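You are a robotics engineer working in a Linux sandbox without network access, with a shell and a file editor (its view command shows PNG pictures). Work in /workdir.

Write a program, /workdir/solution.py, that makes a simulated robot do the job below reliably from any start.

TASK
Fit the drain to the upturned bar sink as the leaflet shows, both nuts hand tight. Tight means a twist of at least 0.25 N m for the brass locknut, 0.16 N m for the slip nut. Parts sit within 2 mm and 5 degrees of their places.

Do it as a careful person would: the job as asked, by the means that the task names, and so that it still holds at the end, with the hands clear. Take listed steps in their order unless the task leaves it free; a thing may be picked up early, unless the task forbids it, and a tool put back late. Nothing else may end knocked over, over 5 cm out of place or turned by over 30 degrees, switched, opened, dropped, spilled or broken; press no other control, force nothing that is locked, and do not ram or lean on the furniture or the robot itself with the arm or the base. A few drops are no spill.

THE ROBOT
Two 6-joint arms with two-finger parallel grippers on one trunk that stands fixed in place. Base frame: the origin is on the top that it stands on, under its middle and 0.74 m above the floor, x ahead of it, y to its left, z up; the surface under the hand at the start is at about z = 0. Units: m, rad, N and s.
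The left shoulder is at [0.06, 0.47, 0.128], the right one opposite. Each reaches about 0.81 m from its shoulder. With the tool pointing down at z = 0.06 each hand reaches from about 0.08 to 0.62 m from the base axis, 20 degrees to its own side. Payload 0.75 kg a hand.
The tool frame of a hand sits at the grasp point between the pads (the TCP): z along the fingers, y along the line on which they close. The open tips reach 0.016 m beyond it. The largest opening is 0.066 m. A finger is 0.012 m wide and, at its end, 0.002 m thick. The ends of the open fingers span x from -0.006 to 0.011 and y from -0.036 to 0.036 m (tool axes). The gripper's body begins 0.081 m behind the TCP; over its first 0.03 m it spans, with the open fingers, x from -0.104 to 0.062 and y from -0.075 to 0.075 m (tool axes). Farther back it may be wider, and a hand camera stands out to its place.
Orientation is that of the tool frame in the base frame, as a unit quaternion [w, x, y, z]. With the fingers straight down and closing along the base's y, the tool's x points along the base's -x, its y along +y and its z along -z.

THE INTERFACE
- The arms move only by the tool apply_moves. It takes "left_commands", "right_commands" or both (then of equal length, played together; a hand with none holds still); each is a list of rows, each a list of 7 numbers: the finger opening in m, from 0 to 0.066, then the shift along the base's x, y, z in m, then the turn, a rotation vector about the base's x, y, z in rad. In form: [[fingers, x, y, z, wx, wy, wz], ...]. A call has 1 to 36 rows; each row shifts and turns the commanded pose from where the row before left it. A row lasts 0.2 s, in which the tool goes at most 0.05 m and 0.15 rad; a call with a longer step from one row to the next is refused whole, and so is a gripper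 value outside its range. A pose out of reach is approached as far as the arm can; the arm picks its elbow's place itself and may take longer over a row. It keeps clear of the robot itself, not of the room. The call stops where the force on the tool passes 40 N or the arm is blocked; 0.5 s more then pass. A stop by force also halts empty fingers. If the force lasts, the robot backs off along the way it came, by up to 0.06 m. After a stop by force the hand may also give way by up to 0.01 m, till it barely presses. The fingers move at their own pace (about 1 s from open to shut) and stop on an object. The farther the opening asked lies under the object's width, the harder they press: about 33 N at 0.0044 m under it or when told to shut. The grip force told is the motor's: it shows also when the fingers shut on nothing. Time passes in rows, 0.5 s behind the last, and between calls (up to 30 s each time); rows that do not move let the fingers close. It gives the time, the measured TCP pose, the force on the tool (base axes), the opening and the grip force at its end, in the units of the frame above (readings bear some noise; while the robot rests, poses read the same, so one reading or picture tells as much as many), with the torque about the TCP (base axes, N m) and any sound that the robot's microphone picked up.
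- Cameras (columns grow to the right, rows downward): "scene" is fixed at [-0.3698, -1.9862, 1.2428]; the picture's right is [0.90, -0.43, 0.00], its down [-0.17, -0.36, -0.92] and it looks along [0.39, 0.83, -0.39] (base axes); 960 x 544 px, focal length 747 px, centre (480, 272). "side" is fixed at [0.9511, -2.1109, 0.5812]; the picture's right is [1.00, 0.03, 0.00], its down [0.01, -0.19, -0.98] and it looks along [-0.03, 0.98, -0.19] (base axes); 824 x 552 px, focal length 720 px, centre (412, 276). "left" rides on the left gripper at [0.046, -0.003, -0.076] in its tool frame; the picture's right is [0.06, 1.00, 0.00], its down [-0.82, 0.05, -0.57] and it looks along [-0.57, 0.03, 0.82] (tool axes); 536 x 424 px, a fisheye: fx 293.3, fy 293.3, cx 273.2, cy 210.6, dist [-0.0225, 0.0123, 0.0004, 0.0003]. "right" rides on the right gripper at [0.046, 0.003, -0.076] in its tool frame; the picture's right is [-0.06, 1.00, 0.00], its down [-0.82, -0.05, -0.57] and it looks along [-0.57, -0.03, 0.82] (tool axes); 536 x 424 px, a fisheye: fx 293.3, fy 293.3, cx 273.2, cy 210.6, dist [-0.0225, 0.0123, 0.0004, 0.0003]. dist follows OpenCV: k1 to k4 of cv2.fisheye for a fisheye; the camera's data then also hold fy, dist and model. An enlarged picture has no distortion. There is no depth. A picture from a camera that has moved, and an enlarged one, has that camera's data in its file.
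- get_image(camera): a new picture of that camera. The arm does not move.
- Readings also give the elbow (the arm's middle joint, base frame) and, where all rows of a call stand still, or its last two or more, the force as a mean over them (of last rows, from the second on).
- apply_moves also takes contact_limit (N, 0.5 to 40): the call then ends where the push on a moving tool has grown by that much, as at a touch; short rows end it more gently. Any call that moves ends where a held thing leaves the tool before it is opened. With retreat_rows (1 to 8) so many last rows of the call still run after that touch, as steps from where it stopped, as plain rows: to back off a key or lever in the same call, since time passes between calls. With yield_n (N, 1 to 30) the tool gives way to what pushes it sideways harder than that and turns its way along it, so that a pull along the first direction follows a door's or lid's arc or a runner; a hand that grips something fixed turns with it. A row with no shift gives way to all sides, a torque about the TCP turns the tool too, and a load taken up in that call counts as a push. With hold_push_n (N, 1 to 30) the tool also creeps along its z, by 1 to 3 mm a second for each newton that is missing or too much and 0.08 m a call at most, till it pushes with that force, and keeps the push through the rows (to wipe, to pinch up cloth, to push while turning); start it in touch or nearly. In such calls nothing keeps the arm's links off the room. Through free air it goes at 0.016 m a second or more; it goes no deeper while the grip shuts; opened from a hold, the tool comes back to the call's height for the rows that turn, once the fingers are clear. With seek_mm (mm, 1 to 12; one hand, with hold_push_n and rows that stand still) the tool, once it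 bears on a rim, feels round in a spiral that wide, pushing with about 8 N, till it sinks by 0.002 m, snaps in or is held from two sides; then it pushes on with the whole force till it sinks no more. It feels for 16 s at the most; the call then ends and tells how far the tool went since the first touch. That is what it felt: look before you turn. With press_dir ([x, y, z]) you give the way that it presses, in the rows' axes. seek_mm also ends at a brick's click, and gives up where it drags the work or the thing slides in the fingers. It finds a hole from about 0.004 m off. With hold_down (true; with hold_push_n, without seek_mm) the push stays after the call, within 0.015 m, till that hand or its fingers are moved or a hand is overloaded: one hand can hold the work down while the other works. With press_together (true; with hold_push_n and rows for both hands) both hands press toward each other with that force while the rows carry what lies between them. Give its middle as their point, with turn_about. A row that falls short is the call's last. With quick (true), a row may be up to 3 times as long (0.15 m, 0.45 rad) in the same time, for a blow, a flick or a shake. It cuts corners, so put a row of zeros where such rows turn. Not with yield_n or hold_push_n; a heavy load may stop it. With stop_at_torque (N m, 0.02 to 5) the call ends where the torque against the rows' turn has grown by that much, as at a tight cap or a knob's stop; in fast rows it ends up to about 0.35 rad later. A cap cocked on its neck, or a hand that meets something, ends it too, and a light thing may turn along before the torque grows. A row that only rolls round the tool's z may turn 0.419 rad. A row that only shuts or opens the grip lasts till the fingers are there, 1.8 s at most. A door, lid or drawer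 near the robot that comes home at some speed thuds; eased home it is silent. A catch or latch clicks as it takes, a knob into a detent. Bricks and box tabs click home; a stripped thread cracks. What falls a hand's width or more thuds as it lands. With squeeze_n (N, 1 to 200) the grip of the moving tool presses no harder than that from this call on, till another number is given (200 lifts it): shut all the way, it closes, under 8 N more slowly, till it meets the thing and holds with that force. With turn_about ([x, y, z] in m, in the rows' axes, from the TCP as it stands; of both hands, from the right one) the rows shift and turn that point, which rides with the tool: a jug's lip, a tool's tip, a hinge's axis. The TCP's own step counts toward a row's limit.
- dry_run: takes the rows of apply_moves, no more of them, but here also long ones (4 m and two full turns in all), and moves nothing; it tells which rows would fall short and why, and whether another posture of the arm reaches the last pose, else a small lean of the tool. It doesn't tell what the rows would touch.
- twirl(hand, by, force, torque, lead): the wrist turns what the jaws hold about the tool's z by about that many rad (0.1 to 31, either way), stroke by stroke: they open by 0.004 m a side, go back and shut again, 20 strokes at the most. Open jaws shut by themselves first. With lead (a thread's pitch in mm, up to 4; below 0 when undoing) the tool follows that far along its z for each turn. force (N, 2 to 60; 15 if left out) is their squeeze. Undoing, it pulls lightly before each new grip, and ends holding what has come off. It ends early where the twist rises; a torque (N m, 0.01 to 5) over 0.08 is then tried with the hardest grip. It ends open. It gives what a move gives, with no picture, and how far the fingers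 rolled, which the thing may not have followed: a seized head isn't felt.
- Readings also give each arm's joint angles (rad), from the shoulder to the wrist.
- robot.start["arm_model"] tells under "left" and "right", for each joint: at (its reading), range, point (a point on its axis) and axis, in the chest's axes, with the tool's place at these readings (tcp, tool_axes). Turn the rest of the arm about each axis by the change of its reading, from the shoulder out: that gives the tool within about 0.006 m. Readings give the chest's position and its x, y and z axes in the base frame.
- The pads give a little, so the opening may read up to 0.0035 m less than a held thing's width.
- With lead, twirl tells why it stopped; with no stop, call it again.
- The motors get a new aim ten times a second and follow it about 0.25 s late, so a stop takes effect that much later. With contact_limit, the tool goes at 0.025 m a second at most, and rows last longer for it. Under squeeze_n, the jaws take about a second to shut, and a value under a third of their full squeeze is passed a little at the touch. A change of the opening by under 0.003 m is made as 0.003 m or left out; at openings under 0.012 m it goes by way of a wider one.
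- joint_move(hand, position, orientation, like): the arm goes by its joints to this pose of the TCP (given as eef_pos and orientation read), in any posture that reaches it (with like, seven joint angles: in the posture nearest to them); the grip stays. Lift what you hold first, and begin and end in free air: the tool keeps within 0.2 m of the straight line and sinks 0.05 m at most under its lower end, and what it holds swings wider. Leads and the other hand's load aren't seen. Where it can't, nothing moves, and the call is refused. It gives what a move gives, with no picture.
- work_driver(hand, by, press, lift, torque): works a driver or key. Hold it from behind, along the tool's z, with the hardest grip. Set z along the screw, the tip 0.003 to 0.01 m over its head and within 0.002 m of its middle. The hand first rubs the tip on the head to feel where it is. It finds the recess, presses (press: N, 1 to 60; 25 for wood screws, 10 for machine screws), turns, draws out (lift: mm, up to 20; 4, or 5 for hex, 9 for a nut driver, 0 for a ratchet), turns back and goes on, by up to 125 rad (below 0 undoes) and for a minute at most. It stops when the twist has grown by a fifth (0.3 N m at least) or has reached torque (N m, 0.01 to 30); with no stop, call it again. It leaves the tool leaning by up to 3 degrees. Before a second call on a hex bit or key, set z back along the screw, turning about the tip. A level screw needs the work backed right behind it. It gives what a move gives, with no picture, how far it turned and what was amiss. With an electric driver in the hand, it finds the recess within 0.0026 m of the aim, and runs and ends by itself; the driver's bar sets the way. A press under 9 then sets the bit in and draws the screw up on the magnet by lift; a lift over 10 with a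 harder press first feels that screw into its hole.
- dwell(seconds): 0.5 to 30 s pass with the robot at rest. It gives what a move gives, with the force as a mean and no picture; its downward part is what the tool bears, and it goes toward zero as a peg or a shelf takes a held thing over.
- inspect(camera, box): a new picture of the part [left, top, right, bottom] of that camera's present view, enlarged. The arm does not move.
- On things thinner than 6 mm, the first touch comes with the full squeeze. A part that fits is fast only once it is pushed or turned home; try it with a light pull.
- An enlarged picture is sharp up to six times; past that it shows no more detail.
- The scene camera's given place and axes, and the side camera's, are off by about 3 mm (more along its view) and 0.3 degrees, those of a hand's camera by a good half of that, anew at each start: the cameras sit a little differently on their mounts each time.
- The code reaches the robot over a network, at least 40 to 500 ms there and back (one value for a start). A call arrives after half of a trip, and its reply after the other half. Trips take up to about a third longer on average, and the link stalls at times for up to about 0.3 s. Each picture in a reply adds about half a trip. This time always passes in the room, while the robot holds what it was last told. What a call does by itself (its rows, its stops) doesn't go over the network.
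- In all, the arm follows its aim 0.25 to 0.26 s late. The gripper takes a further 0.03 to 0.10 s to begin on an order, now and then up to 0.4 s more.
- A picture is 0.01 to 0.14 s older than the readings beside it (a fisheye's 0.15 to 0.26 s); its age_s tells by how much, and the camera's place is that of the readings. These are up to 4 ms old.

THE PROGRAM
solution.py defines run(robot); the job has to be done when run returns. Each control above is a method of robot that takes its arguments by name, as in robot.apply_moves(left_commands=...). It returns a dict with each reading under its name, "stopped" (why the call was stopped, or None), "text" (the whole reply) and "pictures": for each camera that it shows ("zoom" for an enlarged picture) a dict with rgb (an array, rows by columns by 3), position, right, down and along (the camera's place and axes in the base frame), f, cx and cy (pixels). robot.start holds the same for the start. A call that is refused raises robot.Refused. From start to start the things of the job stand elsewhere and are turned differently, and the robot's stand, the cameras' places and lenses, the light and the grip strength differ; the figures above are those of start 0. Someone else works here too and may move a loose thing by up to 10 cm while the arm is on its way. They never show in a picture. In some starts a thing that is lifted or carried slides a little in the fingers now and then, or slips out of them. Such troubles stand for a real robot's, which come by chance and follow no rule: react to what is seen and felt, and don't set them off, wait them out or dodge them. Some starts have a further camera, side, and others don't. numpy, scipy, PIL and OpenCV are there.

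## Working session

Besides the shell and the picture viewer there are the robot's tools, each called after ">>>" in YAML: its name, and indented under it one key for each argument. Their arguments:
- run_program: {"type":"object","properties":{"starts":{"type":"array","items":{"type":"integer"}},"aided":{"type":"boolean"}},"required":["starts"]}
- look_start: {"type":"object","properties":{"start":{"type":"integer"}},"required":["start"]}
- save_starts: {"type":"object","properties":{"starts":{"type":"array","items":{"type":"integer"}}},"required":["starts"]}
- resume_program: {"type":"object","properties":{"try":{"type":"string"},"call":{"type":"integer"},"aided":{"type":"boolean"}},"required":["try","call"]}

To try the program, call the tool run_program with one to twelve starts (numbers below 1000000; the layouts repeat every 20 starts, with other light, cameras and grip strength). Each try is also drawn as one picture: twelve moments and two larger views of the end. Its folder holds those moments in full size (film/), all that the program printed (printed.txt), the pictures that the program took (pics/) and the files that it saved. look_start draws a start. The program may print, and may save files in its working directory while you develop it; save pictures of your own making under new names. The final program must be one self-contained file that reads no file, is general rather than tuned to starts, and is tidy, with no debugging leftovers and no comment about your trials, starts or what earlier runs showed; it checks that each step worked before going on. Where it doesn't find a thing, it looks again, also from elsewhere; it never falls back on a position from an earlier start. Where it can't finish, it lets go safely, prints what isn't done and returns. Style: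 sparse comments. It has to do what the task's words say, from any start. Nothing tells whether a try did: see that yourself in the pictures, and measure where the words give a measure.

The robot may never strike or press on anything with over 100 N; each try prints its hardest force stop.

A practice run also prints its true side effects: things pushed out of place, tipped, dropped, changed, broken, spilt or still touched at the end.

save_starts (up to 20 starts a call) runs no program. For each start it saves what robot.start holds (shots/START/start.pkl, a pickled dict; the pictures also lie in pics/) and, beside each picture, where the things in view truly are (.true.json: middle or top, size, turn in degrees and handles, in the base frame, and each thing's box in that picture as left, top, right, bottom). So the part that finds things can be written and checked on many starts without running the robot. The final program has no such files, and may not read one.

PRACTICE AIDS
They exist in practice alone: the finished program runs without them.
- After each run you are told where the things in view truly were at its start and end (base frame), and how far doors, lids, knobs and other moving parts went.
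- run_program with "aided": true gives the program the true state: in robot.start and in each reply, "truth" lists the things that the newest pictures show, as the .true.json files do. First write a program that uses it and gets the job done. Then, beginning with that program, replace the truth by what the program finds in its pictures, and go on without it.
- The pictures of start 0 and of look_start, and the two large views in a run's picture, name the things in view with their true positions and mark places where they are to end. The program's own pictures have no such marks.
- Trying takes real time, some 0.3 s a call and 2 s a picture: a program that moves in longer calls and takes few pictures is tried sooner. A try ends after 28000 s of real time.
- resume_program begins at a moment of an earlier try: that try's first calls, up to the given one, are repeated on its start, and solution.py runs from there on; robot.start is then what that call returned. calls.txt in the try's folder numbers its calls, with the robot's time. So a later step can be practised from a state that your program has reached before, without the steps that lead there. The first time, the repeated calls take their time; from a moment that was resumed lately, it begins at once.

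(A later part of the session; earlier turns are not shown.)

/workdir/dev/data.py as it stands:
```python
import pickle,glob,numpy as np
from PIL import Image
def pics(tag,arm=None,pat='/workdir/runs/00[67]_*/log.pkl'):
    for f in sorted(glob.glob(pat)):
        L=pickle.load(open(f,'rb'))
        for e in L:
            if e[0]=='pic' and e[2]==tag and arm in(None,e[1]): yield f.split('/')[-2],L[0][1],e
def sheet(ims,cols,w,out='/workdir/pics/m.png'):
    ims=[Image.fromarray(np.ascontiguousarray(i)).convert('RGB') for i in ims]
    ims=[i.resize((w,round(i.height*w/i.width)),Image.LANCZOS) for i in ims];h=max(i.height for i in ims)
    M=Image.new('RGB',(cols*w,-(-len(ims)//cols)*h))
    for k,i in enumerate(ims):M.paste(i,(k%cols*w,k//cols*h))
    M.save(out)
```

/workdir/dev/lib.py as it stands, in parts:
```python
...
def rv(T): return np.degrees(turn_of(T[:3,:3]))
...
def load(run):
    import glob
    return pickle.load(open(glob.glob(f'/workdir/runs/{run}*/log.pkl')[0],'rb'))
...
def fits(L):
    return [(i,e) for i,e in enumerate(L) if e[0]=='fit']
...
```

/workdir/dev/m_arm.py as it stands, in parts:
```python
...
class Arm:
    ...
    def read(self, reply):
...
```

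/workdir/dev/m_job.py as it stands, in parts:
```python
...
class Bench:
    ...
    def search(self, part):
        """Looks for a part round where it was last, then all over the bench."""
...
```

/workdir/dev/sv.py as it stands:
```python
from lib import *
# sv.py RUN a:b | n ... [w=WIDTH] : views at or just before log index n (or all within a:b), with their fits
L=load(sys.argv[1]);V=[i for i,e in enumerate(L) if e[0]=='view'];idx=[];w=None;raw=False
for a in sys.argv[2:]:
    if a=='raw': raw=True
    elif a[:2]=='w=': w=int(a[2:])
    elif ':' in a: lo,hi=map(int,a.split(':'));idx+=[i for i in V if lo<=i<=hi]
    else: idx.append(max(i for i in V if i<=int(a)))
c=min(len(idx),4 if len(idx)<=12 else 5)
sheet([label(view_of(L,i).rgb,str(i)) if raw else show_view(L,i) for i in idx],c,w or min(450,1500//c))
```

```bash
cd /workdir/dev; python3 - <<'E'
from lib import *
L=load('074_start113')
for i,e in fits(L):
    if 912<i<952 or 1008<i<1040: print(i,e[7],len(e[1]),e[2][:3,3]*1e3,'->',e[5][:3,3]*1e3,rv(e[5]).round(0),round(e[6],2))
print([i for i,e in enumerate(L) if e[0]=='view' and 905<i<1045])
E
python3 sv.py 074_start113 912:950 1008:1040; sed -n 225,238p ../runs/074_start113/trace.txt | cut -c1-200;  sed -n 267,300p ../runs/074_start113/trace.txt | cut -c1-200
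```

```text
914 913 1 [348.96 151.   302.16] -> [348.53 150.4  302.22] [ -5.   2. -50.] 0.73
917 916 3 [341.91 140.47 151.  ] -> [341.91 140.47 151.  ] [0. 0. 0.] 0.0
918 916 3 [576.54 136.44 151.  ] -> [576.97 137.88 156.3 ] [-0.  3. -1.] 0.21
919 916 3 [472.22 -46.33 151.  ] -> [472.83 -48.03 161.09] [-2.  1.  5.] 0.11
920 916 3 [275.39  19.61 151.  ] -> [274.16  22.5  160.87] [-2.  1.  3.] 0.29
921 916 3 [576.54 136.44 151.  ] -> [577.46 137.49 156.11] [ 2.  3. 12.] 0.21
922 916 3 [472.22 -46.33 151.  ] -> [476.39 -41.55 139.85] [ 3. -2. 30.] 0.19
923 916 3 [275.39  19.61 151.  ] -> [269.17  14.14 156.5 ] [-1. -6. 14.] 0.3
924 916 3 [576.54 136.44 151.  ] -> [579.94 138.42 168.04] [  0.  -2. -13.] 0.2
925 916 3 [472.22 -46.33 151.  ] -> [474.74 -42.94 138.8 ] [  5.  -2. -26.] 0.28
926 916 3 [275.39  19.61 151.  ] -> [264.86  21.6  150.35] [  1.   2. -17.] 0.43
927 916 3 [576.54 136.44 151.  ] -> [577.55 137.68 155.99] [ 1.  3. 43.] 0.24
928 916 3 [472.22 -46.33 151.  ] -> [479.63 -41.89 145.84] [-2. -4. 35.] 0.0
929 916 3 [275.39  19.61 151.  ] -> [272.81  14.01 156.52] [ 3.  2. 40.] 0.26
930 916 3 [576.54 136.44 151.  ] -> [576.3  138.22 156.61] [ -1.   3. -33.] 0.24
931 916 3 [472.22 -46.33 151.  ] -> [472.58 -49.04 158.97] [ -1.   1. -50.] 0.34
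932 916 3 [275.39  19.61 151.  ] -> [264.9   21.82 150.31] [  0.   2. -41.] 0.36
933 916 3 [576.54 136.44 151.  ] -> [581.26 138.73 166.92] [-1.  2. 62.] 0.21
934 916 3 [472.22 -46.33 151.  ] -> [479.03 -44.64 155.97] [-0. -2. 59.] 0.1
935 916 3 [275.39  19.61 151.  ] -> [273.8   17.64 159.1 ] [ 3.  1. 58.] 0.29
936 916 3 [576.54 136.44 151.  ] -> [578.71 137.51 155.45] [ -2.   2. -63.] 0.23
937 916 3 [472.22 -46.33 151.  ] -> [478.94 -39.22 138.43] [  5.  -1. -61.] 0.2
938 916 3 [275.39  19.61 151.  ] -> [264.7   21.67 150.86] [  2.   2. -63.] 0.33
939 916 3 [576.54 136.44 151.  ] -> [579.85 137.7  155.18] [ 2.  5. 91.] 0.24
940 916 3 [472.22 -46.33 151.  ] -> [487.63 -44.2  174.64] [ 1.  5. 92.] 0.57
941 916 3 [275.39  19.61 151.  ] -> [274.06  18.96 160.01] [ 5.  1. 86.] 0.29
944 943 3 [487.63 -44.2  174.64] -> [486.72 -44.23 176.51] [ 1.  4. 92.] 0.47
947 946 1 [348.38 150.79 301.89] -> [348.38 150.79 301.89] [ -5.   2. -50.] 0.0
948 946 1 [348.38 150.79 301.89] -> [348.38 150.79 301.89] [ -5.   2. -50.] 0.0
949 946 1 [347.06 149.46 281.98] -> [346.86 149.24 278.45] [ -5.   2. -50.] 0.11
950 946 1 [345.73 148.13 262.07] -> [345.58 148.13 260.71] [ -7.  -2. -50.] 0.08
1010 1009 1 [476.42 -35.04 301.49] -> [476.31 -35.21 301.5 ] [-6. -2. 44.] 0.83
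1013 1012 3 [486.72 -44.23 151.  ] -> [482.96 -41.63 150.09] [ 1.  1. 91.] 0.15
1014 1012 3 [ 662.54 -159.35  151.  ] -> [ 655.38 -152.63  144.95] [ 1. -2. 96.] 0.31
1015 1012 3 [349.38 142.96 151.  ] -> [344.71 141.62 153.56] [-1.  0. 95.] 0.35
1016 1012 3 [633.24 -29.38 151.  ] -> [630.74 -36.58 161.18] [-2.  3. 90.] 0.32
1017 1012 3 [ 662.54 -159.35  151.  ] -> [ 657.43 -153.04  143.25] [ -3.   2. 128.] 0.35
1018 1012 3 [349.38 142.96 151.  ] -> [344.68 141.95 153.25] [ -0.   1. 120.] 0.38
1019 1012 3 [633.24 -29.38 151.  ] -> [629.09 -33.73 163.66] [ -3.  -2. 109.] 0.3
1020 1012 3 [ 662.54 -159.35  151.  ] -> [ 655.05 -151.33  144.72] [-2. -1. 68.] 0.29
1021 1012 3 [349.38 142.96 151.  ] -> [344.97 141.1  154.08] [-1.  0. 67.] 0.36
1022 1012 3 [633.24 -29.38 151.  ] -> [631.76 -36.51 160.47] [ 0.  1. 69.] 0.32
1023 1012 3 [ 662.54 -159.35  151.  ] -> [ 656.23 -151.88  143.83] [ -2.   1. 130.] 0.37
1024 1012 3 [349.38 142.96 151.  ] -> [344.43 142.01 153.11] [ -2.   1. 127.] 0.4
1025 1012 3 [633.24 -29.38 151.  ] -> [633.94 -26.94 160.01] [ -4.  -4. 139.] 0.36
1026 1012 3 [ 662.54 -159.35  151.  ] -> [ 658.05 -151.96  142.98] [-4. -2. 52.] 0.35
1027 1012 3 [349.38 142.96 151.  ] -> [344.63 141.77 153.4 ] [-1.  0. 53.] 0.4
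1028 1012 3 [633.24 -29.38 151.  ] -> [636.51 -30.24 156.74] [ 5. -2. 66.] 0.33
1029 1012 3 [ 662.54 -159.35  151.  ] -> [ 664.56 -160.54  137.46] [  3.  11. 144.] 0.38
1030 1012 3 [349.38 142.96 151.  ] -> [345.72 137.46 156.71] [  -2.   -1. -180.] 0.81
1033 1032 3 [345.72 137.46 156.71] -> [344.97 140.19 153.17] [   0.    0. -180.] 0.74
1036 1035 1 [476.49 -35.15 301.62] -> [476.49 -35.15 301.62] [-6. -2. 44.] 0.0
1037 1035 1 [476.49 -35.15 301.62] -> [476.49 -35.15 301.62] [-6. -2. 44.] 0.0
1038 1035 1 [478.04 -36.73 281.74] -> [478.04 -36.73 281.74] [-6. -2. 44.] 0.0
1039 1035 1 [479.59 -38.3  261.86] -> [479.59 -38.3  261.86] [-6. -2. 44.] 0.0
[913, 916, 943, 946, 954, 972, 975, 979, 983, 987, 996, 1001, 1009, 1012, 1032, 1035, 1043]
[397 L857 508s]    felt 0.06 56.60
[399 L859 517s]    felt 0.31 54.90
[400 L860 518s]    felt 0.33 54.90
[402 L862 520s]    felt 0.42 54.90
[404 L864 522s]    felt 0.50 54.90
[406 L866 524s]    felt 0.59 54.90
[408 L871 525s]   nut [ -1.2  -0.1 -24.6] 0.71 0.76 S [342.7 141.8 150.4] miss [-1.3  0.1  8.4] (0.126, -46.0, [0.352, 0.14])
[409 L872 527s] SNAP lock_tight 409
[409 L872 527s] plan tailpiece 0.80 left 45.84 -57.18
[413 L880 534s]   sight 0.72 [ 427.6 -109.4  112. ] 0.16 err (array([-9.6,  0.6, -0. ]), 0) F [ 1.7 -2.2  2.9]
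[415 L884 536s]   sight 0.72 [ 427.7 -109.1  112.3] 0.40 err (array([-9.7,  1. ,  0.3]), 0) F [-5.4 10.  -0.4]
[417 L888 537s]   sight 0.65 [ 427.9 -109.1  111.6] 0.56 err (array([-9.6,  1.1, -0.4]), 0) F [ 1.5 -3.1  3.8]
[419 L892 540s]   sight 0.81 [ 428.2 -109.6  112.4] 0.75 err (array([-9.4,  0.8,  0.4]), 0) F [ 1.4 -2.8  3.4]
[425 L898 547s]   down [ 1.3 -0.3  3.7] [ 1.8 -4.   3.4]
[506 L1082 655s]   sight 0.70 [335.2 -54.7 120.4] 0.44 err (array([-10.1,   0.6,   0.4]), 0) F [ 0.1 -2.5  3.6]
[506 L1082 655s]   off [-1.2  0.9  0.4] [ 1.4 -0.7 -0.1]
[509 L1087 658s]   held 0.71 [-13.   -0.1 -41.9] [-17.1  -0.4] 30.20
[511 L1091 662s]   held 0.81 [-11.5   0.3 -37. ] [-17.1  -0. ] 30.20
[513 L1097 662s] sink 0.72 [341.8 140.7 151.2] [   0.3    0.1 -179.7]
[514 L1101 662s]   rel [-2.8  2.5 38. ] [-5.3 -4.3] 0.84 0.62 H [20.3  0.2 67. ] S [341.9 140.7 150.7] [ 0.4 -0.2] F [ 6.3 -8.1  4. ]
[515 L1102 664s] SNAP tail_over 515
[516 L1106 664s]   rel [-0.6 -1.3 19.4] [-4.6 -4.2] 0.84 0.66 H [20.4  0.2 67.1] S [341.7 140.8 151.5] [-0.1 -0.4] F [ 8.  -7.3  3.6]
[518 L1111 666s]   rel [ 1.2  0.5 19.7] [-5.2 -4.7] 0.87 0.65 H [20.4  0.2 67. ] S [341.4 141.  151.7] [0.4 0.5] F [ 5.7 -4.9  1.8]
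[520 L1116 668s]   rel [ 3.6  3.8 15.1] [-5.5 -5.3] 0.82 0.63 H [20.4  0.2 67. ] S [341.7 141.  151.5] [-0.2 -0.4] F [ 5.4 -6.7  2.9]
[522 L1121 669s]   rel [ 1.   0.6 13.8] [-5.1 -4.8] 0.81 0.66 H [20.4  0.2 67.1] S [341.4 141.1 151.6] [-0.4 -0.6] F [ 5.3 -4.7  0.2]
[524 L1126 671s]   rel [1.4 1.7 8.6] [-5.2 -5. ] 0.83 0.62 H [20.4  0.2 67.1] S [341.4 141.1 151.5] [-0.5 -0.5] F [ 6.4 -7.2  1.3]
[526 L1131 673s]   rel [1.6 1.6 5.3] [-5.3 -5. ] 0.79 0.64 H [20.4  0.2 67. ] S [341.1 141.2 150.9] [-0.5 -0.6] F [ 6.6 -7.2  3.3]
[528 L1136 674s]   rel [2.  1.1 3.1] [-5.3 -4.9] 0.80 0.67 H [20.4  0.2 66.9] S [341.1 141.1 151.4] [0.5 0.5] F [ 7.2 -7.1  2.8]
[530 L1141 676s]   rel [ 0.6 -0.5 -2.1] [-4.  -4.7] 0.82 0.70 H [20.4  0.2 67. ] S [341.8 141.  151.3] [ 0.5 -0.5] F [ 5.8 -6.3  0.8]
[532 L1146 677s]   rel [ 0.1 -0.3 -2.1] [-3.5 -4.8] 0.80 0.70 H [20.3  0.2 67. ] S [341.9 141.1 151.1] [-0.9  0.4] F [ 5.6 -5.4  4.3]
[532 L1146 677s]   IN? 0.10 [ 0.1 -0.3 -2.1]
[534 L1151 679s]   rel [ 0.8 -0.3  3.4] [-3.4 -4.8] 0.82 0.70 H [20.4  0.2 67. ] S [341.9 141.1 151.3] [-1.2  0.6] F [-0.6  1.4 -5.5]
[535 L1155 679s]   rel [ 0.8 -0.3  3.6] [-3.4 -4.8] 0.82 0.70 H [20.4  0.2 67.1] S [341.9 141.1 151.2] [-1.2  0.5] F [-0.6  1.4 -5.5]
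[537 L1160 680s]   rel [2.2 2.7 4.8] [-3.7 -5.4] 0.80 0.66 H [20.4  0.2 66.8] S [342.  141.1 150.5] [-1.1  0.5] F [ 5.2 -7.2  2.8]
[539 L1165 682s]   rel [1.2 2.  3.5] [-3.5 -5.5] 0.83 0.70 H [20.4  0.2 66.9] S [342.2 141.  151. ] [-1.2  0.5] F [ 5.7 -7.   2.4]
[541 L1170 683s]   rel [-0.5 -1.4  0.8] [-3.1 -4.8] 0.82 0.70 H [20.3  0.2 67.1] S [342.1 140.8 151. ] [-1.   0.5] F [ 4.4 -5.5  3.8]
[543 L1175 685s]   rel [ 0.4  0.1 -3.7] [-3.2 -5.3] 0.79 0.71 H [20.3  0.2 67.2] S [342.3 141.1 151. ] [-1.1  0.5] F [ 5.2 -6.3  2. ]
[545 L1180 686s]   rel [ 0.4  0.2 -5.2] [-3.1 -5.3] 0.81 0.70 H [20.3  0.2 67. ] S [342.2 141.  151.2] [-1.2  0.5] F [ 6.2 -5.2  2.6]
[547 L1185 687s]   rel [ 0.2  0.4 -6.3] [-3.  -5.4] 0.79 0.67 H [20.2  0.2 66.9] S [342.1 141.1 150.9] [-1.2  0.5] F [ 5.4 -5.5  2.8]
[547 L1185 687s]   IN? 0.11 [ 0.2  0.4 -6.3]
[547 L1185 687s] SNAP tail_down 547
[553 L1195 694s] sink 0.68 [341.3 142.  151.6] [  -1.9    0.9 -180. ]
[554 L1199 694s]   on drain tailpiece 0.67 1.00 [ 0.3  0.  98.4] [ 0.6 -0.1] [67.5] ([0.353, 0.14, 0.197], [0.143, 0.251], 0)
[554 L1199 694s] SNAP tail_on 554
[554 L1199 694s] plan slip nut 2.73 right 57.30 74.84
[554 L1199 694s] relay 0.27 0.14 [337.3 -52.7  30.3]
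[559 L1208 703s]   sight 0.81 [ 388.5 -191.5   29.1] 0.26 err (array([-5.5,  2.5, -2. ]), 0) F [-5.  -3.7  0.5]
[561 L1212 705s]   sight 0.82 [ 388.6 -191.5   29.3] 0.27 err (array([-5.3,  2.5, -1.8]), 0) F [1.3 0.5 2.9]
```

View /workdir/pics/m.png

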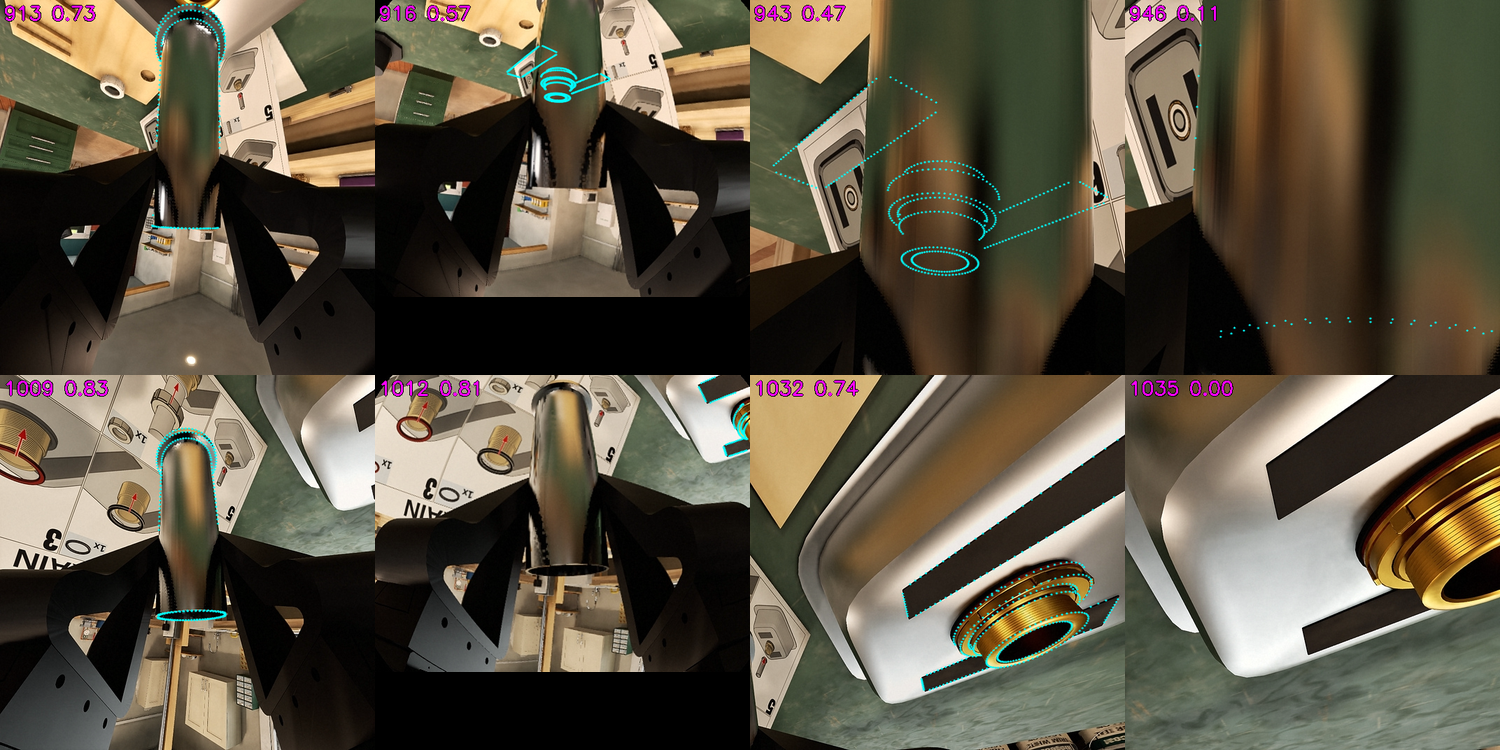

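```bash
cd /workdir; python3 - <<'E'
import glob,re
rows=[]
for f in sorted(glob.glob('runs/0[5-7]*/trace.txt')):
    T=open(f).read().split('\n');cur=None
    for i,l in enumerate(T):
        if '] sink' in l and i and ' held ' in T[i-1]:
            m=re.search(r'held \S+ \[(.*?)\] \[(.*?)\] (\S+)',T[i-1])
            w=float(m[3]);lean=float(m[2].split()[0])
            if 28<w<33 and lean<-33: rows.append((lean,f[5:18],m[1],l.split('] sink')[1][:70],T[i+1].split('s] ')[1][:110]))
for r in sorted(rows): print(*r)
E
grep -h "] sink" runs/0[67]*/trace.txt | awk '{print $5}' | sort -n | head -40 | tr '\n' ' '
```

```text
0.45 0.47 0.47 0.50 0.53 0.56 0.59 0.59 0.59 0.59 0.59 0.59 0.59 0.60 0.60 0.60 0.61 0.61 0.61 0.61 0.61 0.61 0.61 0.61 0.61 0.61 0.62 0.62 0.62 0.62 0.62 0.62 0.62 0.63 0.63 0.63 0.63 0.63 0.63 0.63 Traceback (most recent call last):
  File "<stdin>", line 8, in <module>
TypeError: 'NoneType' object is not subscriptable
```

```bash
cd /workdir; python3 - <<'E'
import glob,re
rows=[]
for f in sorted(glob.glob('runs/0[5-7]*/trace.txt')):
    T=open(f).read().split('\n');cur=None
    for i,l in enumerate(T):
        if '] sink' in l and i and ' held ' in T[i-1]:
            m=re.search(r'held \S+ \[(.*?)\] \[(.*?)\] (\S+)',T[i-1])
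            if not m: continue
            w=float(m[3]);lean=float(m[2].split()[0])
            if 28<w<33 and lean<-33: rows.append((lean,f[5:18],m[1],l.split('] sink')[1][:50],T[i+1].split('s] ')[1][:70]))
for r in sorted(rows): print(*r)
E
grep "] sink 0\.\([0-4]\|5[0-7]\)" runs/0[67]*/trace.txt | cut -c1-150
```

```text
-47.1 074_start113/ -17.3   0.9 -16.4  0.47 [486.7 -44.2 176.5] [ 1.1  4.4 91.5] FAILED the tailpiece is not to be seen in the fingers
-44.5 059_start13/t -30.   -0.9 -28.6  0.92 [341.9 142.9 151.9] [ 0.3 -0.1  0.9]   rel [ 2.8 -2.8 41.7] [4.2 5. ] 0.61 0.95 H [45.8  0.4 47.7] S [341.5
-40.4 068_start39/t -29.7   2.8 -34.3  0.85 [303.2 141.5 151.2] [ 0.2 -0.1 -0.4]   rel [ 0.8 -2.9 38.2] [5.2 4.5] 0.64 0.77 H [40.4 -2.  48.8] S [302.9
-40.2 068_start38/t -29.6   0.3 -34.6  0.74 [303.  139.3 150.6] [ 0.1  0.2 -0.5]   rel [ 0.4 -2.9 38.6] [4.  4.3] 0.59 0.70 H [40.1 -0.6 49.1] S [302.8
-40.0 059_start19/t -30.3  -0.2 -31.3  0.68 [302.6 136.7 151.8] [ 0.3 -0.5  0.6]   rel [-1.2  1.1 38.7] [5.3 3.7] 0.66 0.72 H [39.2  0.5 50.7] S [303.3
-39.9 068_start29/t -29.7   2.2 -36.1  0.83 [252.1 143.3 152.2] [ 0.2  0.4 -0.5]   rel [ 3.8 -6.5 43.8] [4.8 4.1] 0.67 0.92 H [39.8 -1.2 47.4] S [251.6
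-39.8 051_start6/tr -28.6  -0.5 -32.1  0.76 [344.5 101.6 150.4] [ 0.2 -0.1 -1.3]   rel [ 4.8 -2.3 36.6] [-6.5  3. ] 0.66 0.74 H [40.4 -0.8 52. ] S [344
-39.8 059_start18/t -29.5  -0.1 -34.   0.80 [302.3 140.5 151.1] [ 0.3  0.2 -0.1]   rel [ 0.5 -1.7 37.8] [3.4 4.8] 0.61 0.75 H [39.7  0.6 50.1] S [302.4
-39.6 059_start26/t -29.1   1.1 -33.8  0.88 [293.6 142.  150. ] [ 0.1 -0.4 -0.3]   rel [ 2.2 -3.8 43.8] [5.  4.6] 0.60 0.77 H [39.8 -0.6 50.5] S [293.4
-39.4 058_start10/t -26.3  -0.5 -32.8  0.82 [351.2  94.2 153.5] [-0.5 -0.9 -0.4]   rel [ 7.2 -1.7 40.6] [-4.6  1.9] 0.66 0.82 H [42.3 -0.2 51.5] S [351
-39.4 074_start119/ -28.1   0.3 -33.9  0.96 [305.  142.9 151.3] [ 0.5 -0.2 -0.5]   rel [ 3.7 -6.9 43.3] [3.9 6. ] 0.64 0.95 H [40.7  0.6 50.6] S [304.6
-39.3 059_start17/t -26.9  -0.5 -32.6  0.77 [340.5  96.9 152.4] [-0.2 -0.5 -0.9]   rel [ 9.1 -8.4 41.9] [-5.6  1.4] 0.71 0.76 H [41.6 -0.  51.8] S [340
-39.3 074_start117/ -27.9  -0.3 -33.   0.85 [349.1  87.1 153.2] [-0.5 -0.9 -0.3]   rel [ 4.2 -0.3 38.2] [-4.9  1.8] 0.74 0.84 H [40.6 -0.  51.6] S [349
-39.2 051_start7/tr -22.4  -0.4 -26.   0.82 [369.  131.4 151.1] [ 0.2 -0.1 -2.4]   rel [ 0.5  1.8 39.8] [4.3 5. ] 0.67 0.80 H [45.9  1.  58.8] S [369.1
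-39.2 057_start6/tr -28.4  -0.9 -32.7  0.74 [292.9 142.2 150.3] [-0.1  0.1 -0.7]   rel [ 3.7 -3.1 40.3] [3.8 4. ] 0.54 0.73 H [40.1  0.3 48.8] S [292.8
-39.1 074_start123/ -31.   -0.7 -37.3  0.93 [294.1 143.5 151.2] [0.2 0.5 0.4]   rel [ 2.8 -6.7 44.2] [4.1 4.9] 0.63 0.91 H [37.2  1.  47.4] S [293.7
-39.0 074_start117/ -27.7  -0.3 -33.2  0.81 [349.8  87.6 152.7] [-0.3 -0.5 -0.1]   rel [ 0.2 -1.4 41.9] [-5.3  2.3] 0.75 0.84 H [40.3 -0.1 51.8] S [349
-38.9 058_start12/t -27.5  -0.6 -33.   0.73 [305.4 143.5 152.9] [ 0.2  0.9 -0.6]   rel [ 1.1  2.6 35.5] [3.  4.6] 0.64 0.74 H [40.4  0.1 52. ] S [305.7
-38.9 059_start27/t -28.1  -0.4 -34.2  0.92 [303.5 141.2 152. ] [ 0.4  0.1 -0.2]   rel [ 1.2 -6.1 46.6] [3.9 5. ] 0.66 0.94 H [39.8  0.7 50.9] S [303. 
-38.9 068_start30/t -28.   -0.4 -34.1  0.83 [351.5  94.7 152.3] [-0.4 -0.6 -0.1]   rel [ 6.  -4.9 41.6] [-4.7  1.3] 0.66 0.75 H [39.9  0.2 50.8] S [351
-38.9 070_start106/ -26.9  -0.5 -31.8  0.71 [295.1 139.4 150. ] [-0.1 -0.1 -0.3]   rel [ 0.6 -1.6 43.7] [4.1 4.1] 0.60 0.71 H [41.1  0.2 53.3] S [294.9
-38.6 058_start9/tr -28.8  -0.1 -35.   0.75 [256.6 137.1 153.3] [ 0.2 -0.3  0.1]   rel [-0.2 -0.8 39.8] [4.8 4.4] 0.67 0.66 H [38.7  0.4 50.4] S [256.8
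-38.6 074_start118/ -29.4   0.2 -35.   0.74 [305.9 140.  151.3] [ 0.2  0.  -0.4]   rel [ 1.6 -1.4 43. ] [3.9 4.4] 0.55 0.74 H [38.2  0.1 50.4] S [305.7
-38.3 059_start23/t -30.   -3.6 -36.4  0.72 [286.4 149.1 151.4] [ 0.3 -0.3  1.2]   rel [ 1.7  2.8 39.1] [4.3 3.3] 0.57 0.68 H [37.1  1.6 47.8] S [287.1
-38.3 070_start107/ -29.1   0.4 -33.7  0.69 [304.1 137.1 149.9] [-0.1  0.  -0.7]   rel [ 1.3 -3.9 46.1] [3.9 4.8] 0.63 0.76 H [38.   0.5 52.1] S [303.6
-38.1 074_start112/ -29.3   0.3 -35.6  0.69 [304.3 140.6 150.7] [-0.1 -0.1  0.1]   rel [-2.7  0.6 39.9] [4.3 5.5] 0.61 0.71 H [37.4 -0.  50. ] S [304.6
-37.4 068_start23/t -26.2  -2.6 -32.8  0.70 [298.7 141.3 151.5] [ 0.3 -0.   0.7]   rel [ 2.1  1.8 36.7] [4.3 3.9] 0.57 0.75 H [39.5  0.8 54.4] S [299. 
-34.1 051_start3/tr -24.8   0.2 -38.7  0.81 [296.5 141.7 151.9] [ 0.1 -0.1  0.8]   rel [-1.1 -3.6 42.7] [5.  5.1] 0.62 0.73 H [35.8 -0.3 52. ] S [296.7
-34.1 068_start43/t -24.8  -1.8 -35.4  0.82 [294.3 144.1 151.1] [0.1 0.2 0.5]   rel [ 2.  -4.3 43.9] [2.9 3.6] 0.58 0.79 H [35.8 -0.3 55.1] S [294.2
-33.9 074_start113/ -15.5  -0.2 -24.2  0.74 [345.  140.2 153.2] [   0.1    0.1 -179.7] FAILED the tailpiece is not to be seen in the fingers
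-33.7 074_start120/ -24.6  -1.7 -36.9  0.66 [349.7  43.4 150. ] [ 0.3 -0.1 -0.1]   rel [ 1.5 -2.7 41.6] [-5.2  2.2] 0.69 0.64 H [35.4  0.7 53.8] S [349
runs/067_start13/trace.txt:[404 L184 523s] sink 0.47 [342.4 142.5 151.8] [-0.1  0.   0.4]
runs/068_start23/trace.txt:[544 L1095 790s] sink 0.56 [299.7 140.8 150.7] [1.  1.  0.7]
runs/074_start113/trace.txt:[435 L945 558s] sink 0.47 [486.7 -44.2 176.5] [ 1.1  4.4 91.5]
runs/074_start115/trace.txt:[358 L749 505s] sink 0.45 [252.  146.6 154. ] [-4.9 -2.5  1.3]
runs/074_start118/trace.txt:[371 L808 680s] sink 0.50 [305.1 139.4 151.1] [ 0.4  0.6 -0.7]
runs/074_start120/trace.txt:[400 L853 584s] sink 0.53 [349.1  43.3 150.9] [ 0.4  0.9 -0.6]
```

```bash
cd /workdir/dev; grep -B3 -A22 "L749 505s\] sink" ../runs/074_start115/trace.txt | cut -c1-200; python3 - <<'E'
from lib import *
L=load('074_start115')
for i,e in fits(L):
    if 715<i<765: print(i,e[7],len(e[1]),e[2][:3,3]*1e3,'->',e[5][:3,3]*1e3,rv(e[5]).round(0),round(e[6],2))
E
python3 sv.py 074_start115 712:770; for r in ../runs/074*; do grep -B3 "SNAP slip_over" $r/trace.txt | head -3 | cut -c1-170 | tail -2; done
```

```text
[351 L734 496s]   off [ 0.9  1.5 -0.7] [1.1 1.4 0.7]
[354 L739 500s]   held 0.67 [ 3.9  0.2 -0.1] [-0.1 -0.2] 49.60
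[356 L743 505s]   held 0.77 [ 3.8  0.2 -0. ] [-0.4 -0.2] 49.60
[358 L749 505s] sink 0.45 [252.  146.6 154. ] [-4.9 -2.5  1.3]
[359 L753 505s]   rel [  1.4 -10.6  39.8] [5.2 4.1] 0.77 0.51 H [3.8 0.2 2.8] S [248.4 154.6 251. ] [0.4 0.7] F [ 4.4 -8.   4.4]
[360 L754 507s] SNAP slip_over 360
[361 L758 507s]   rel [ 1.4  2.4 28.5] [7.5 2.6] 0.76 0.46 H [3.9 0.2 2.8] S [248.6 151.2 251.1] [-0.4 -0.9] F [ 5.6 -7.8  4.9]
[363 L763 509s]   rel [ 0.9  4.3 22.2] [7.  3.7] 0.77 0.46 H [3.9 0.2 2.8] S [249.4 149.7 251.9] [ 0.6 -0.4] F [ 4.8 -7.7  4.2]
[365 L768 510s]   rel [ 0.6  0.8 22.3] [6.6 4.5] 0.78 0.49 H [3.8 0.2 2.8] S [250.4 149.8 251.2] [ 0.4 -0.1] F [ 4.6 -8.3  3.6]
[367 L773 512s]   rel [-1.1  9.  17.6] [6.2 4.2] 0.78 0.84 H [3.9 0.2 2.8] S [253.9 142.2 250.1] [ 0.2 -0.1] F [ 4.2 -7.3  4.5]
[369 L778 514s]   rel [ 0.4  3.5 17.8] [5.7 5.4] 0.78 0.76 H [3.8 0.2 2.8] S [253.8 142.4 250.3] [ 0.1 -0.1] F [ 1.6 -3.8  0.9]
[371 L783 515s]   rel [ 2.2  0.9 17.9] [5.1 6.2] 0.77 0.75 H [3.8 0.2 2.7] S [253.9 142.5 250.2] [ 0.1 -0.1] F [ 2.7 -4.2  1.5]
[373 L788 517s]   rel [ 2.8  0.6 13.2] [5.  6.1] 0.77 0.76 H [3.8 0.2 2.8] S [253.5 142.9 249.8] [ 0.1 -0.1] F [ 5.2 -6.2  4.6]
[375 L793 519s]   rel [1.3 1.5 5.1] [5.8 5.7] 0.78 0.82 H [3.8 0.3 2.8] S [253.8 142.6 250.2] [ 0.1 -0.1] F [ 5.  -7.2  4.3]
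[377 L798 520s]   rel [2.  1.3 3.8] [5.8 5.8] 0.79 0.79 H [3.8 0.3 2.9] S [253.6 142.6 250.5] [ 0.1 -0.2] F [ 4.  -6.4  3.8]
[379 L803 522s]   rel [-0.9  0.3 -2.3] [6.3 6.4] 0.75 0.81 H [3.9 0.2 2.9] S [253.8 142.4 250.2] [ 0.2 -0. ] F [ 5.2 -7.4  3.7]
[381 L808 523s]   rel [-0.7 -0.2 -4.3] [6.  6.5] 0.72 0.83 H [3.8 0.2 3. ] S [253.9 142.4 250.1] [ 0.2 -0. ] F [ 4.4 -6.7  4. ]
[383 L813 525s]   rel [-0.6  0.4 -7.7] [6.  6.4] 0.75 0.85 H [3.8 0.3 3. ] S [253.9 142.3 250.2] [ 0.2 -0. ] F [ 3.9 -5.8  4.1]
[385 L818 527s]   rel [ -0.6   0.3 -13.4] [6.  6.4] 0.73 0.84 H [3.8 0.3 3.1] S [254.  142.3 250.1] [0.2 0. ] F [ 3.9 -6.2  2.9]
[385 L818 527s]   IN? 0.15 [ -0.6   0.3 -13.4]
[385 L818 527s] SNAP slip_down 385
[391 L828 535s] sink 0.65 [251.8 145.6 151.4] [ 0.2 -0.1  0.9]
[392 L833 535s]   on drain slip nut 0.75 0.53 [ 0.7 -0.9 15.8] [0.  0.5] [74.9 74.9] ([0.252, 0.14, 0.158], [0.148, 0.167], 0)
[392 L833 535s] SNAP slip_on 392
[396 L841 538s] sink 0.66 [253.2 143.7 151.4] [0.8 0.  1.8]
[398 L846 541s]   nut [ 0.2 -0.1 15.9] 0.61 0.64 S [253.1 143.7 151.3] miss [ 13.1 -21.2 -34.1] (0.167, 161.0, [0.252, 0.14])
718 717 1 [232.78 -53.48  28.38] -> [232.77 -53.3   29.13] [ 0. -0. 34.] 0.85
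722 721 1 [232.77 -53.3   29.13] -> [232.8  -53.01  29.16] [ 0. -0. 34.] 0.86
726 725 1 [232.8  -53.01  29.16] -> [232.83 -53.34  29.14] [ 0. -0. 34.] 0.85
733 732 1 [232.83 -53.34  29.14] -> [232.74 -53.16  29.26] [ 0.  0. 34.] 0.79
738 737 1 [231.51 -56.08  62.33] -> [231.37 -55.29  62.44] [  1.   0. -72.] 0.67
742 741 1 [250.95 143.96 293.49] -> [250.98 143.91 293.43] [ -6.   3. -59.] 0.77
745 744 4 [253.11 144.35 151.  ] -> [251.8  146.5  152.67] [-4. -2.  1.] 0.65
748 747 4 [251.8  146.5  152.67] -> [252.01 146.64 153.98] [-5. -3.  1.] 0.45
751 750 1 [250.9  143.99 293.44] -> [250.9  143.99 293.44] [ -6.   3. -59.] 0.77
752 750 1 [247.49 155.09 251.  ] -> [248.41 154.64 250.96] [0. 1. 1.] 0.51
756 755 1 [249.79 153.98 282.37] -> [249.79 154.01 282.35] [ -6.   4. -59.] 0.76
757 755 1 [248.41 154.64 251.  ] -> [248.62 151.21 251.09] [-0. -1.  1.] 0.46
761 760 1 [250.4  153.92 277.  ] -> [250.4  153.91 276.99] [ -6.   4. -59.] 0.77
762 760 1 [248.62 151.21 251.  ] -> [249.39 149.69 251.94] [ 1. -0.  1.] 0.46
[374 L775 656s] sink 0.65 [305.1 140.7 151.4] [0.1 0.1 0.1]
[375 L779 656s]   rel [-1.   0.3 39.4] [6.  3.7] 0.67 0.60 H [2.6 0.  1.7] S [305.5 140.3 250.7] [ 0.  -0.1] F [ 6.9 -8.9  5.7]
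[602 L1279 756s] sink 0.75 [342.3 140.8 151.6] [  -0.5   -0.2 -179.9]
[603 L1283 756s]   rel [ 0.5 -0.8 45. ] [-5.2 -4.6] 0.65 0.78 H [1.2 0.2 3. ] S [342.7 140.7 251.1] [-0.1 -0. ] F [ 8.3 -9.5  6.8]
[494 L958 805s] sink 0.68 [356.9 139.2 151.5] [ 0.   0.3 -0.2]
[495 L962 805s]   rel [ 0.8  2.5 38.2] [5.  4.2] 0.63 0.74 H [0.7 0.2 2.7] S [357.3 139.  250.6] [0.1 0. ] F [ 7.2 -6.8  5.6]
[358 L749 505s] sink 0.45 [252.  146.6 154. ] [-4.9 -2.5  1.3]
[359 L753 505s]   rel [  1.4 -10.6  39.8] [5.2 4.1] 0.77 0.51 H [3.8 0.2 2.8] S [248.4 154.6 251. ] [0.4 0.7] F [ 4.4 -8.   4.4]
[380 L791 577s] sink 0.77 [252.9 143.1 151.6] [ 0.6  0.4 -0. ]
[381 L795 577s]   rel [ 1.6  3.6 37.2] [5. 3.] 0.70 0.74 H [1.2 0.3 1.1] S [253.  142.7 250.7] [ 0.  -0.1] F [ 6.2 -8.1  6.5]
[498 L1063 699s] sink 0.76 [349.9  87.3 150.9] [0.4 0.1 0.2]
[499 L1068 699s]   rel [-4.2  2.9 37.9] [5.8 4.9] 0.52 0.74 H [1.3 0.1 7.9] S [350.2  86.5 250.8] [0.4 0.1] F [ 6.4 -8.7  4.9]
[344 L735 642s] sink 0.66 [306.3 139.9 151.6] [ 0.1 -0.  -0.3]
[345 L740 642s]   rel [-2.3 -1.8 40. ] [5.2 4.5] 0.44 0.62 H [-0.3  0.1  3.2] S [306.5 139.4 251. ] [ 0.3 -0.1] F [ 5.4 -7.4  4.7]
[403 L819 570s] sink 0.75 [305.8 141.1 151. ] [-0.2 -0.2 -0.9]
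[404 L823 570s]   rel [-1.7  0.1 42.5] [5.1 4.5] 0.68 0.67 H [4.2 0.2 3.3] S [305.6 141.3 250.8] [-0.1 -0.2] F [ 5.6 -7.8  4.3]
[361 L759 542s] sink 0.70 [348.9  44.3 150.1] [ 0.   0.3 -0.3]
[362 L763 542s]   rel [-0.5 -0.7 51.4] [-7.  2.] 0.64 0.65 H [ 1.  -0.5  5.4] S [349.4  44.3 250.1] [-0.3  0.3] F [4.1 7.6 4.2]
[441 L937 654s] sink 0.86 [205.4  90.3 150.6] [-0.1  0.1 -0.4]
[442 L941 654s]   rel [ 2.1 -2.6 40.5] [-7.9 -1.2] 0.71 0.80 H [ 0.2 -0.3  5.7] S [205.5  90.6 250.5] [ 0.1 -0. ] F [-0.4 -0.3  2.9]
[342 L722 532s] sink 0.81 [207.4  87.2 151. ] [-0.1 -0.1 -1.2]
[343 L726 532s]   rel [14.2  3.6 37. ] [-8.4  0.4] 0.66 0.71 H [3.4 0.2 4.9] S [207.2  87.7 250.6] [-0.4 -0. ] F [0.8 4.6 5.1]
[409 L855 533s] sink 0.80 [295.  143.3 151.3] [-0.2  0.   0.5]
[410 L859 533s]   rel [-3.7 -0.7 37.9] [2.1 9.7] 0.70 0.76 H [4.1 0.1 4.6] S [295.3 143.4 250.6] [-0.   0.1] F [ 6.2 -8.   5.8]
```

View /workdir/pics/m.png

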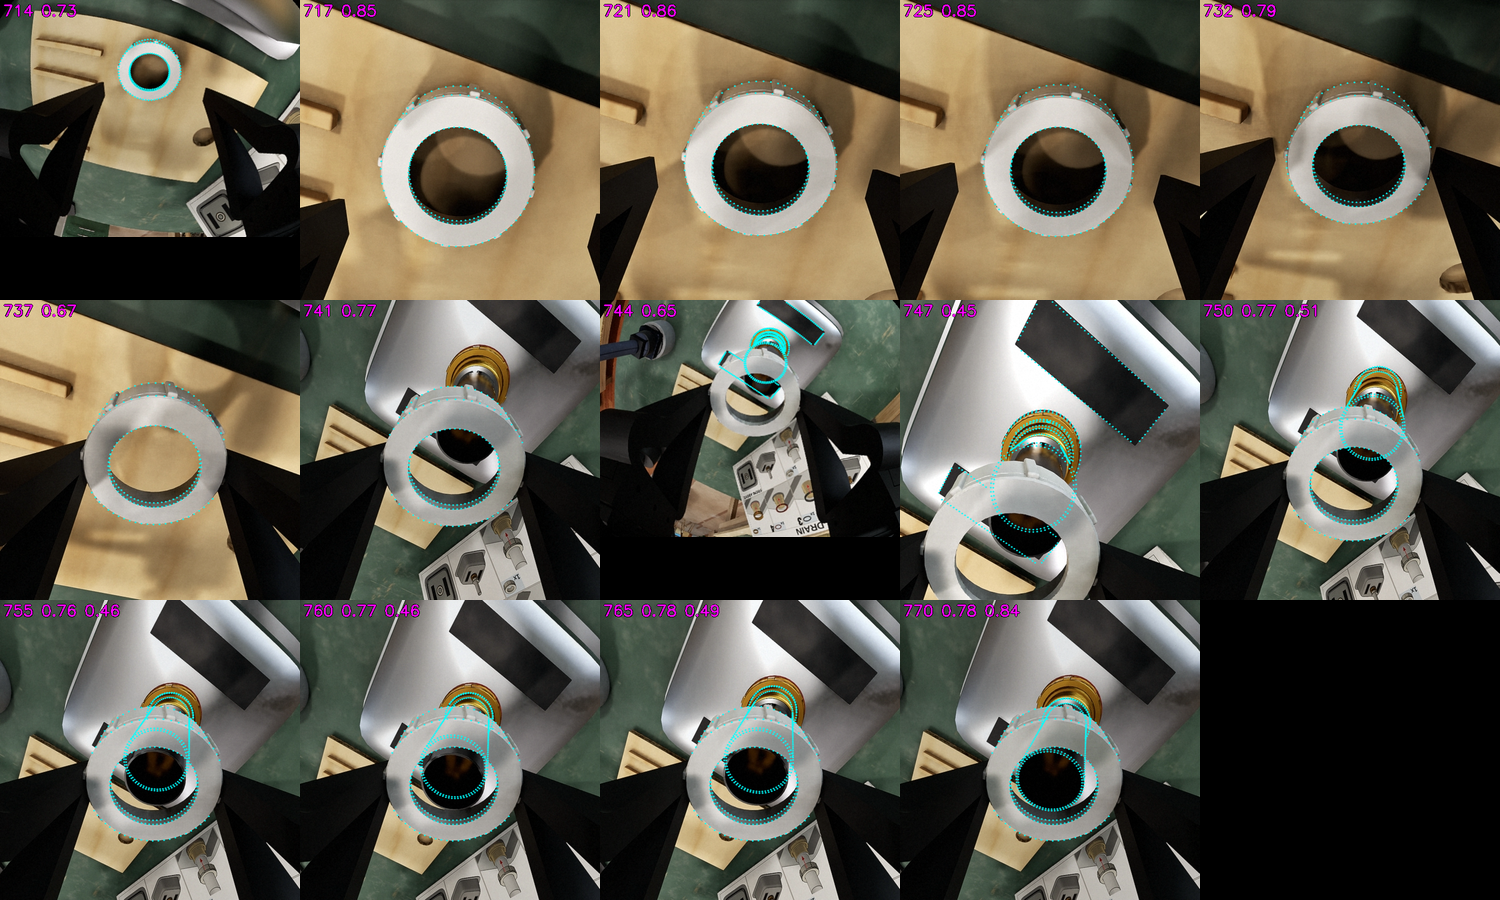

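```bash
cd /workdir/dev; sed -n '/SNAP wash_on/,/SNAP lock_on/p' ../runs/074_start113/trace.txt | grep -v "sight\|  rel" | cut -c1-210;  sed -n '/SNAP wash_on/,/SNAP lock_on/p' ../runs/074_start121/trace.txt | grep -v "sight\|  rel" | cut -c1-210; grep -n -A24 "def see_sink" m_job.py
```

```text
[205 L496 208s] SNAP wash_on 205
[205 L496 208s] plan locknut 0.32 left 17.19 -61.24
[218 L517 223s]   down [-1.  -0.3 -0.4] [ 1.9 -3.9  2.4]
[219 L520 223s]   off [-0.2 -0.9  0.9] [-0.5 -0.9 -0.8]
[222 L525 226s]   held 0.71 [ 1.  -0.2  7.3] [-16.8  -0. ] 58.00
[223 L526 229s] STOP stopped in row 4 (left hand): the held thing left the tool; the commanded pose is now the measured one
[223 L526 229s] FAILED the left arm was stopped in row 4 (left hand): the held thing left the tool; the commanded pose is now the measured one
[230 L537 241s] spot locknut 0.92 0.77 0.98 [348.7 -53.2  22.5] 0.42 err (array([-7.3,  4.8, -2.4]), 0)
[230 L537 241s] plan locknut 0.30 left 11.46 -61.11
[242 L557 257s]   down [ 0.7 -1.2 -0.1] [-6.  11.7 -0.9]
[243 L560 257s]   off [-2.2  0.2  0.3] [ 1.3 -1.9  0.1]
[247 L566 262s]   held 0.79 [ 3.3 -0.2  6.5] [-10.7  -0.3] 57.80
[248 L567 264s] STOP stopped in row 5 (left hand): the held thing left the tool; the commanded pose is now the measured one
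[248 L567 264s] FAILED the left arm was stopped in row 5 (left hand): the held thing left the tool; the commanded pose is now the measured one
[250 L569 269s] FAILED the locknut has slipped out
[256 L579 277s] sink 0.87 [340.1 142.8 150.7] [0.  0.2 0.2]
[257 L585 277s]   on drain locknut 0.36 0.48 [ -0.   -1.2 -25.3] [-0.8 -0.8] [20.4 35.8 20. ] ([0.346, -0.043, 0.019], [0.012, 0.025], 0)
[260 L592 280s] sink 0.85 [341.6 140.4 150.2] [-0.3  0.3  0.1]
[261 L598 280s]   on drain locknut 0.28 0.53 [ -0.3   0.4 -30.3] [-1.3 -1.2] [23.8 27.6 17.5] ([0.346, -0.043, 0.019], [0.012, 0.025], 0)
[264 L605 287s] sink 0.85 [341.5 143.5 150.8] [0.2 0.  0.3]
[265 L611 287s]   on drain locknut 0.23 0.56 [  0.2   0.4 -27.5] [0.4 0.7] [20.  22.9 17.3] ([0.346, -0.043, 0.019], [0.012, 0.025], 0)
[269 L619 291s] spot locknut 0.78 0.71 0.85 [336.5 -43.   23.9] 0.48 err (array([-9.5, -0. , -1. ]), 0)
[269 L619 291s] plan locknut 0.56 left 11.46 -84.60
[280 L638 303s]   down [ 0.4  0.2 -0.3] [ 2.4 -5.3  2.5]
[281 L641 303s]   off [-1.1  0.7  0.3] [ 0.8 -1.  -0.1]
[284 L646 306s]   held 0.79 [0.8 0.2 4.8] [-10.3   0.4] 58.90
[286 L650 309s]   held 0.79 [0.8 0.2 5. ] [-9.8  0.3] 58.90
[288 L656 309s] sink 0.91 [341.3 141.2 151.1] [0.1 0.2 0.3]
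[290 L661 312s] SNAP lock_over 290
[303 L695 322s] SNAP lock_down 303
[309 L705 329s] sink 0.86 [340.2 142.8 151. ] [0.  0.1 0.2]
[310 L711 329s]   on drain locknut 0.80 0.55 [  0.9  -1.  -17.7] [0.1 0.1] [79.5 45.3 77.3] ([0.352, 0.14, 0.127], [0.121, 0.134], 0)
[310 L711 329s] SNAP lock_on 310
[194 L468 240s] SNAP wash_on 194
[194 L468 240s] plan locknut 0.60 left 17.19 -44.58
[206 L488 261s]   down [ 1.  -0.6  1.8] [ 1.6 -6.6  3. ]
[207 L491 261s]   off [-2.3  1.4 -1.1] [ 2.3 -0.4  1.7]
[211 L497 266s]   held 0.73 [1.  0.3 5.6] [-17.4   0.8] 57.30
[212 L498 269s] STOP stopped in row 4 (left hand): the held thing left the tool; the commanded pose is now the measured one
[212 L498 269s] FAILED the left arm was stopped in row 4 (left hand): the held thing left the tool; the commanded pose is now the measured one
[219 L509 283s] spot locknut 0.90 0.78 0.98 [290.4 -86.2  24.5] 0.41 err (array([ 5.5,  0.8, -0.4]), 0)
[219 L509 283s] plan locknut 0.88 left 11.46 -44.61
[231 L529 302s]   down [ 0.7  0.  -0.6] [ 0.9 -3.   3.2]
[232 L532 302s]   off [-0.8  1.6  0.3] [ 1.7  0.6 -0.1]
[235 L537 306s]   held 0.78 [0.8 0.1 4.4] [-11.4  -0.3] 57.30
[237 L541 312s]   held 0.80 [ 1.6  0.2 12.7] [-17.3   0. ] 54.90
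[239 L547 312s] sink 0.83 [205.1  88.8 150.8] [ 0.2 -0.2 -0.5]
[241 L552 315s] SNAP lock_over 241
[258 L596 330s] SNAP lock_down 258
[264 L606 338s] sink 0.88 [204.3  90.9 151.7] [ 0.1 -0.1 -0.5]
[265 L612 338s]   on drain locknut 0.81 0.65 [  0.5  -1.4 -17.7] [0.  0.2] [80.8 45.6 80.3] ([0.202, 0.09, 0.127], [0.121, 0.134], 0)
[265 L612 338s] SNAP lock_on 265
133:    def see_sink(self):
134-        """The sink as the hand sees it from where it is; None if it doesn't."""
135-        view, S, support = self.hand.look(), None, 0.0
136-        if self.sink is not None:
137-            S, support = self.fit_sink(view, self.sink, spread(0.007, 0.006, 0.04, 0.05))
138-        if support < 0.5:
139-            yaw = 0.0 if self.sink is None else heading(self.sink)
140-            shanks = scan(view, [SHANK], SHANK_TOP, count=3)
141-            for by, (T, _) in product((0, 0.35, -0.35, 0.7, -0.7, 1.05, -1.05, 1.5), shanks):
142-                T, share = self.fit_sink(view, upright(T[:3, 3], yaw + by), spread(0.005, 0.008, 0.05, 0.12))
143-                if share > support:
144-                    S, support = T, share
145-                if support > 0.6:
146-                    break
147-        if support > 0.3:
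148-            close = self.hand.look(apply(S, -0.03 * UP), 0.09)
149-            S, support = self.fit_sink(close, S, spread(0.002, 0.002, 0.015, 0.015))
150-        note("sink", support, None if S is None else S[:3, 3] * 1e3, None if S is None else deg(S[:3, :3]))
151-        return S if support > 0.35 else None
152-
153-    def seek_sink(self):
154-        """Looks for the sink from one place after another."""
155-        places = [(0.28, 0.11), (0.36, 0.1), (0.2, 0.1), (0.28, 0.0), (0.3, 0.22), (0.42, 0.0), (0.15, 0.2)]
156-        for lean, (x, y) in product((0.0, 0.4), places if self.sink is None else [self.sink[:2, 3], *places]):
157-            try:
```

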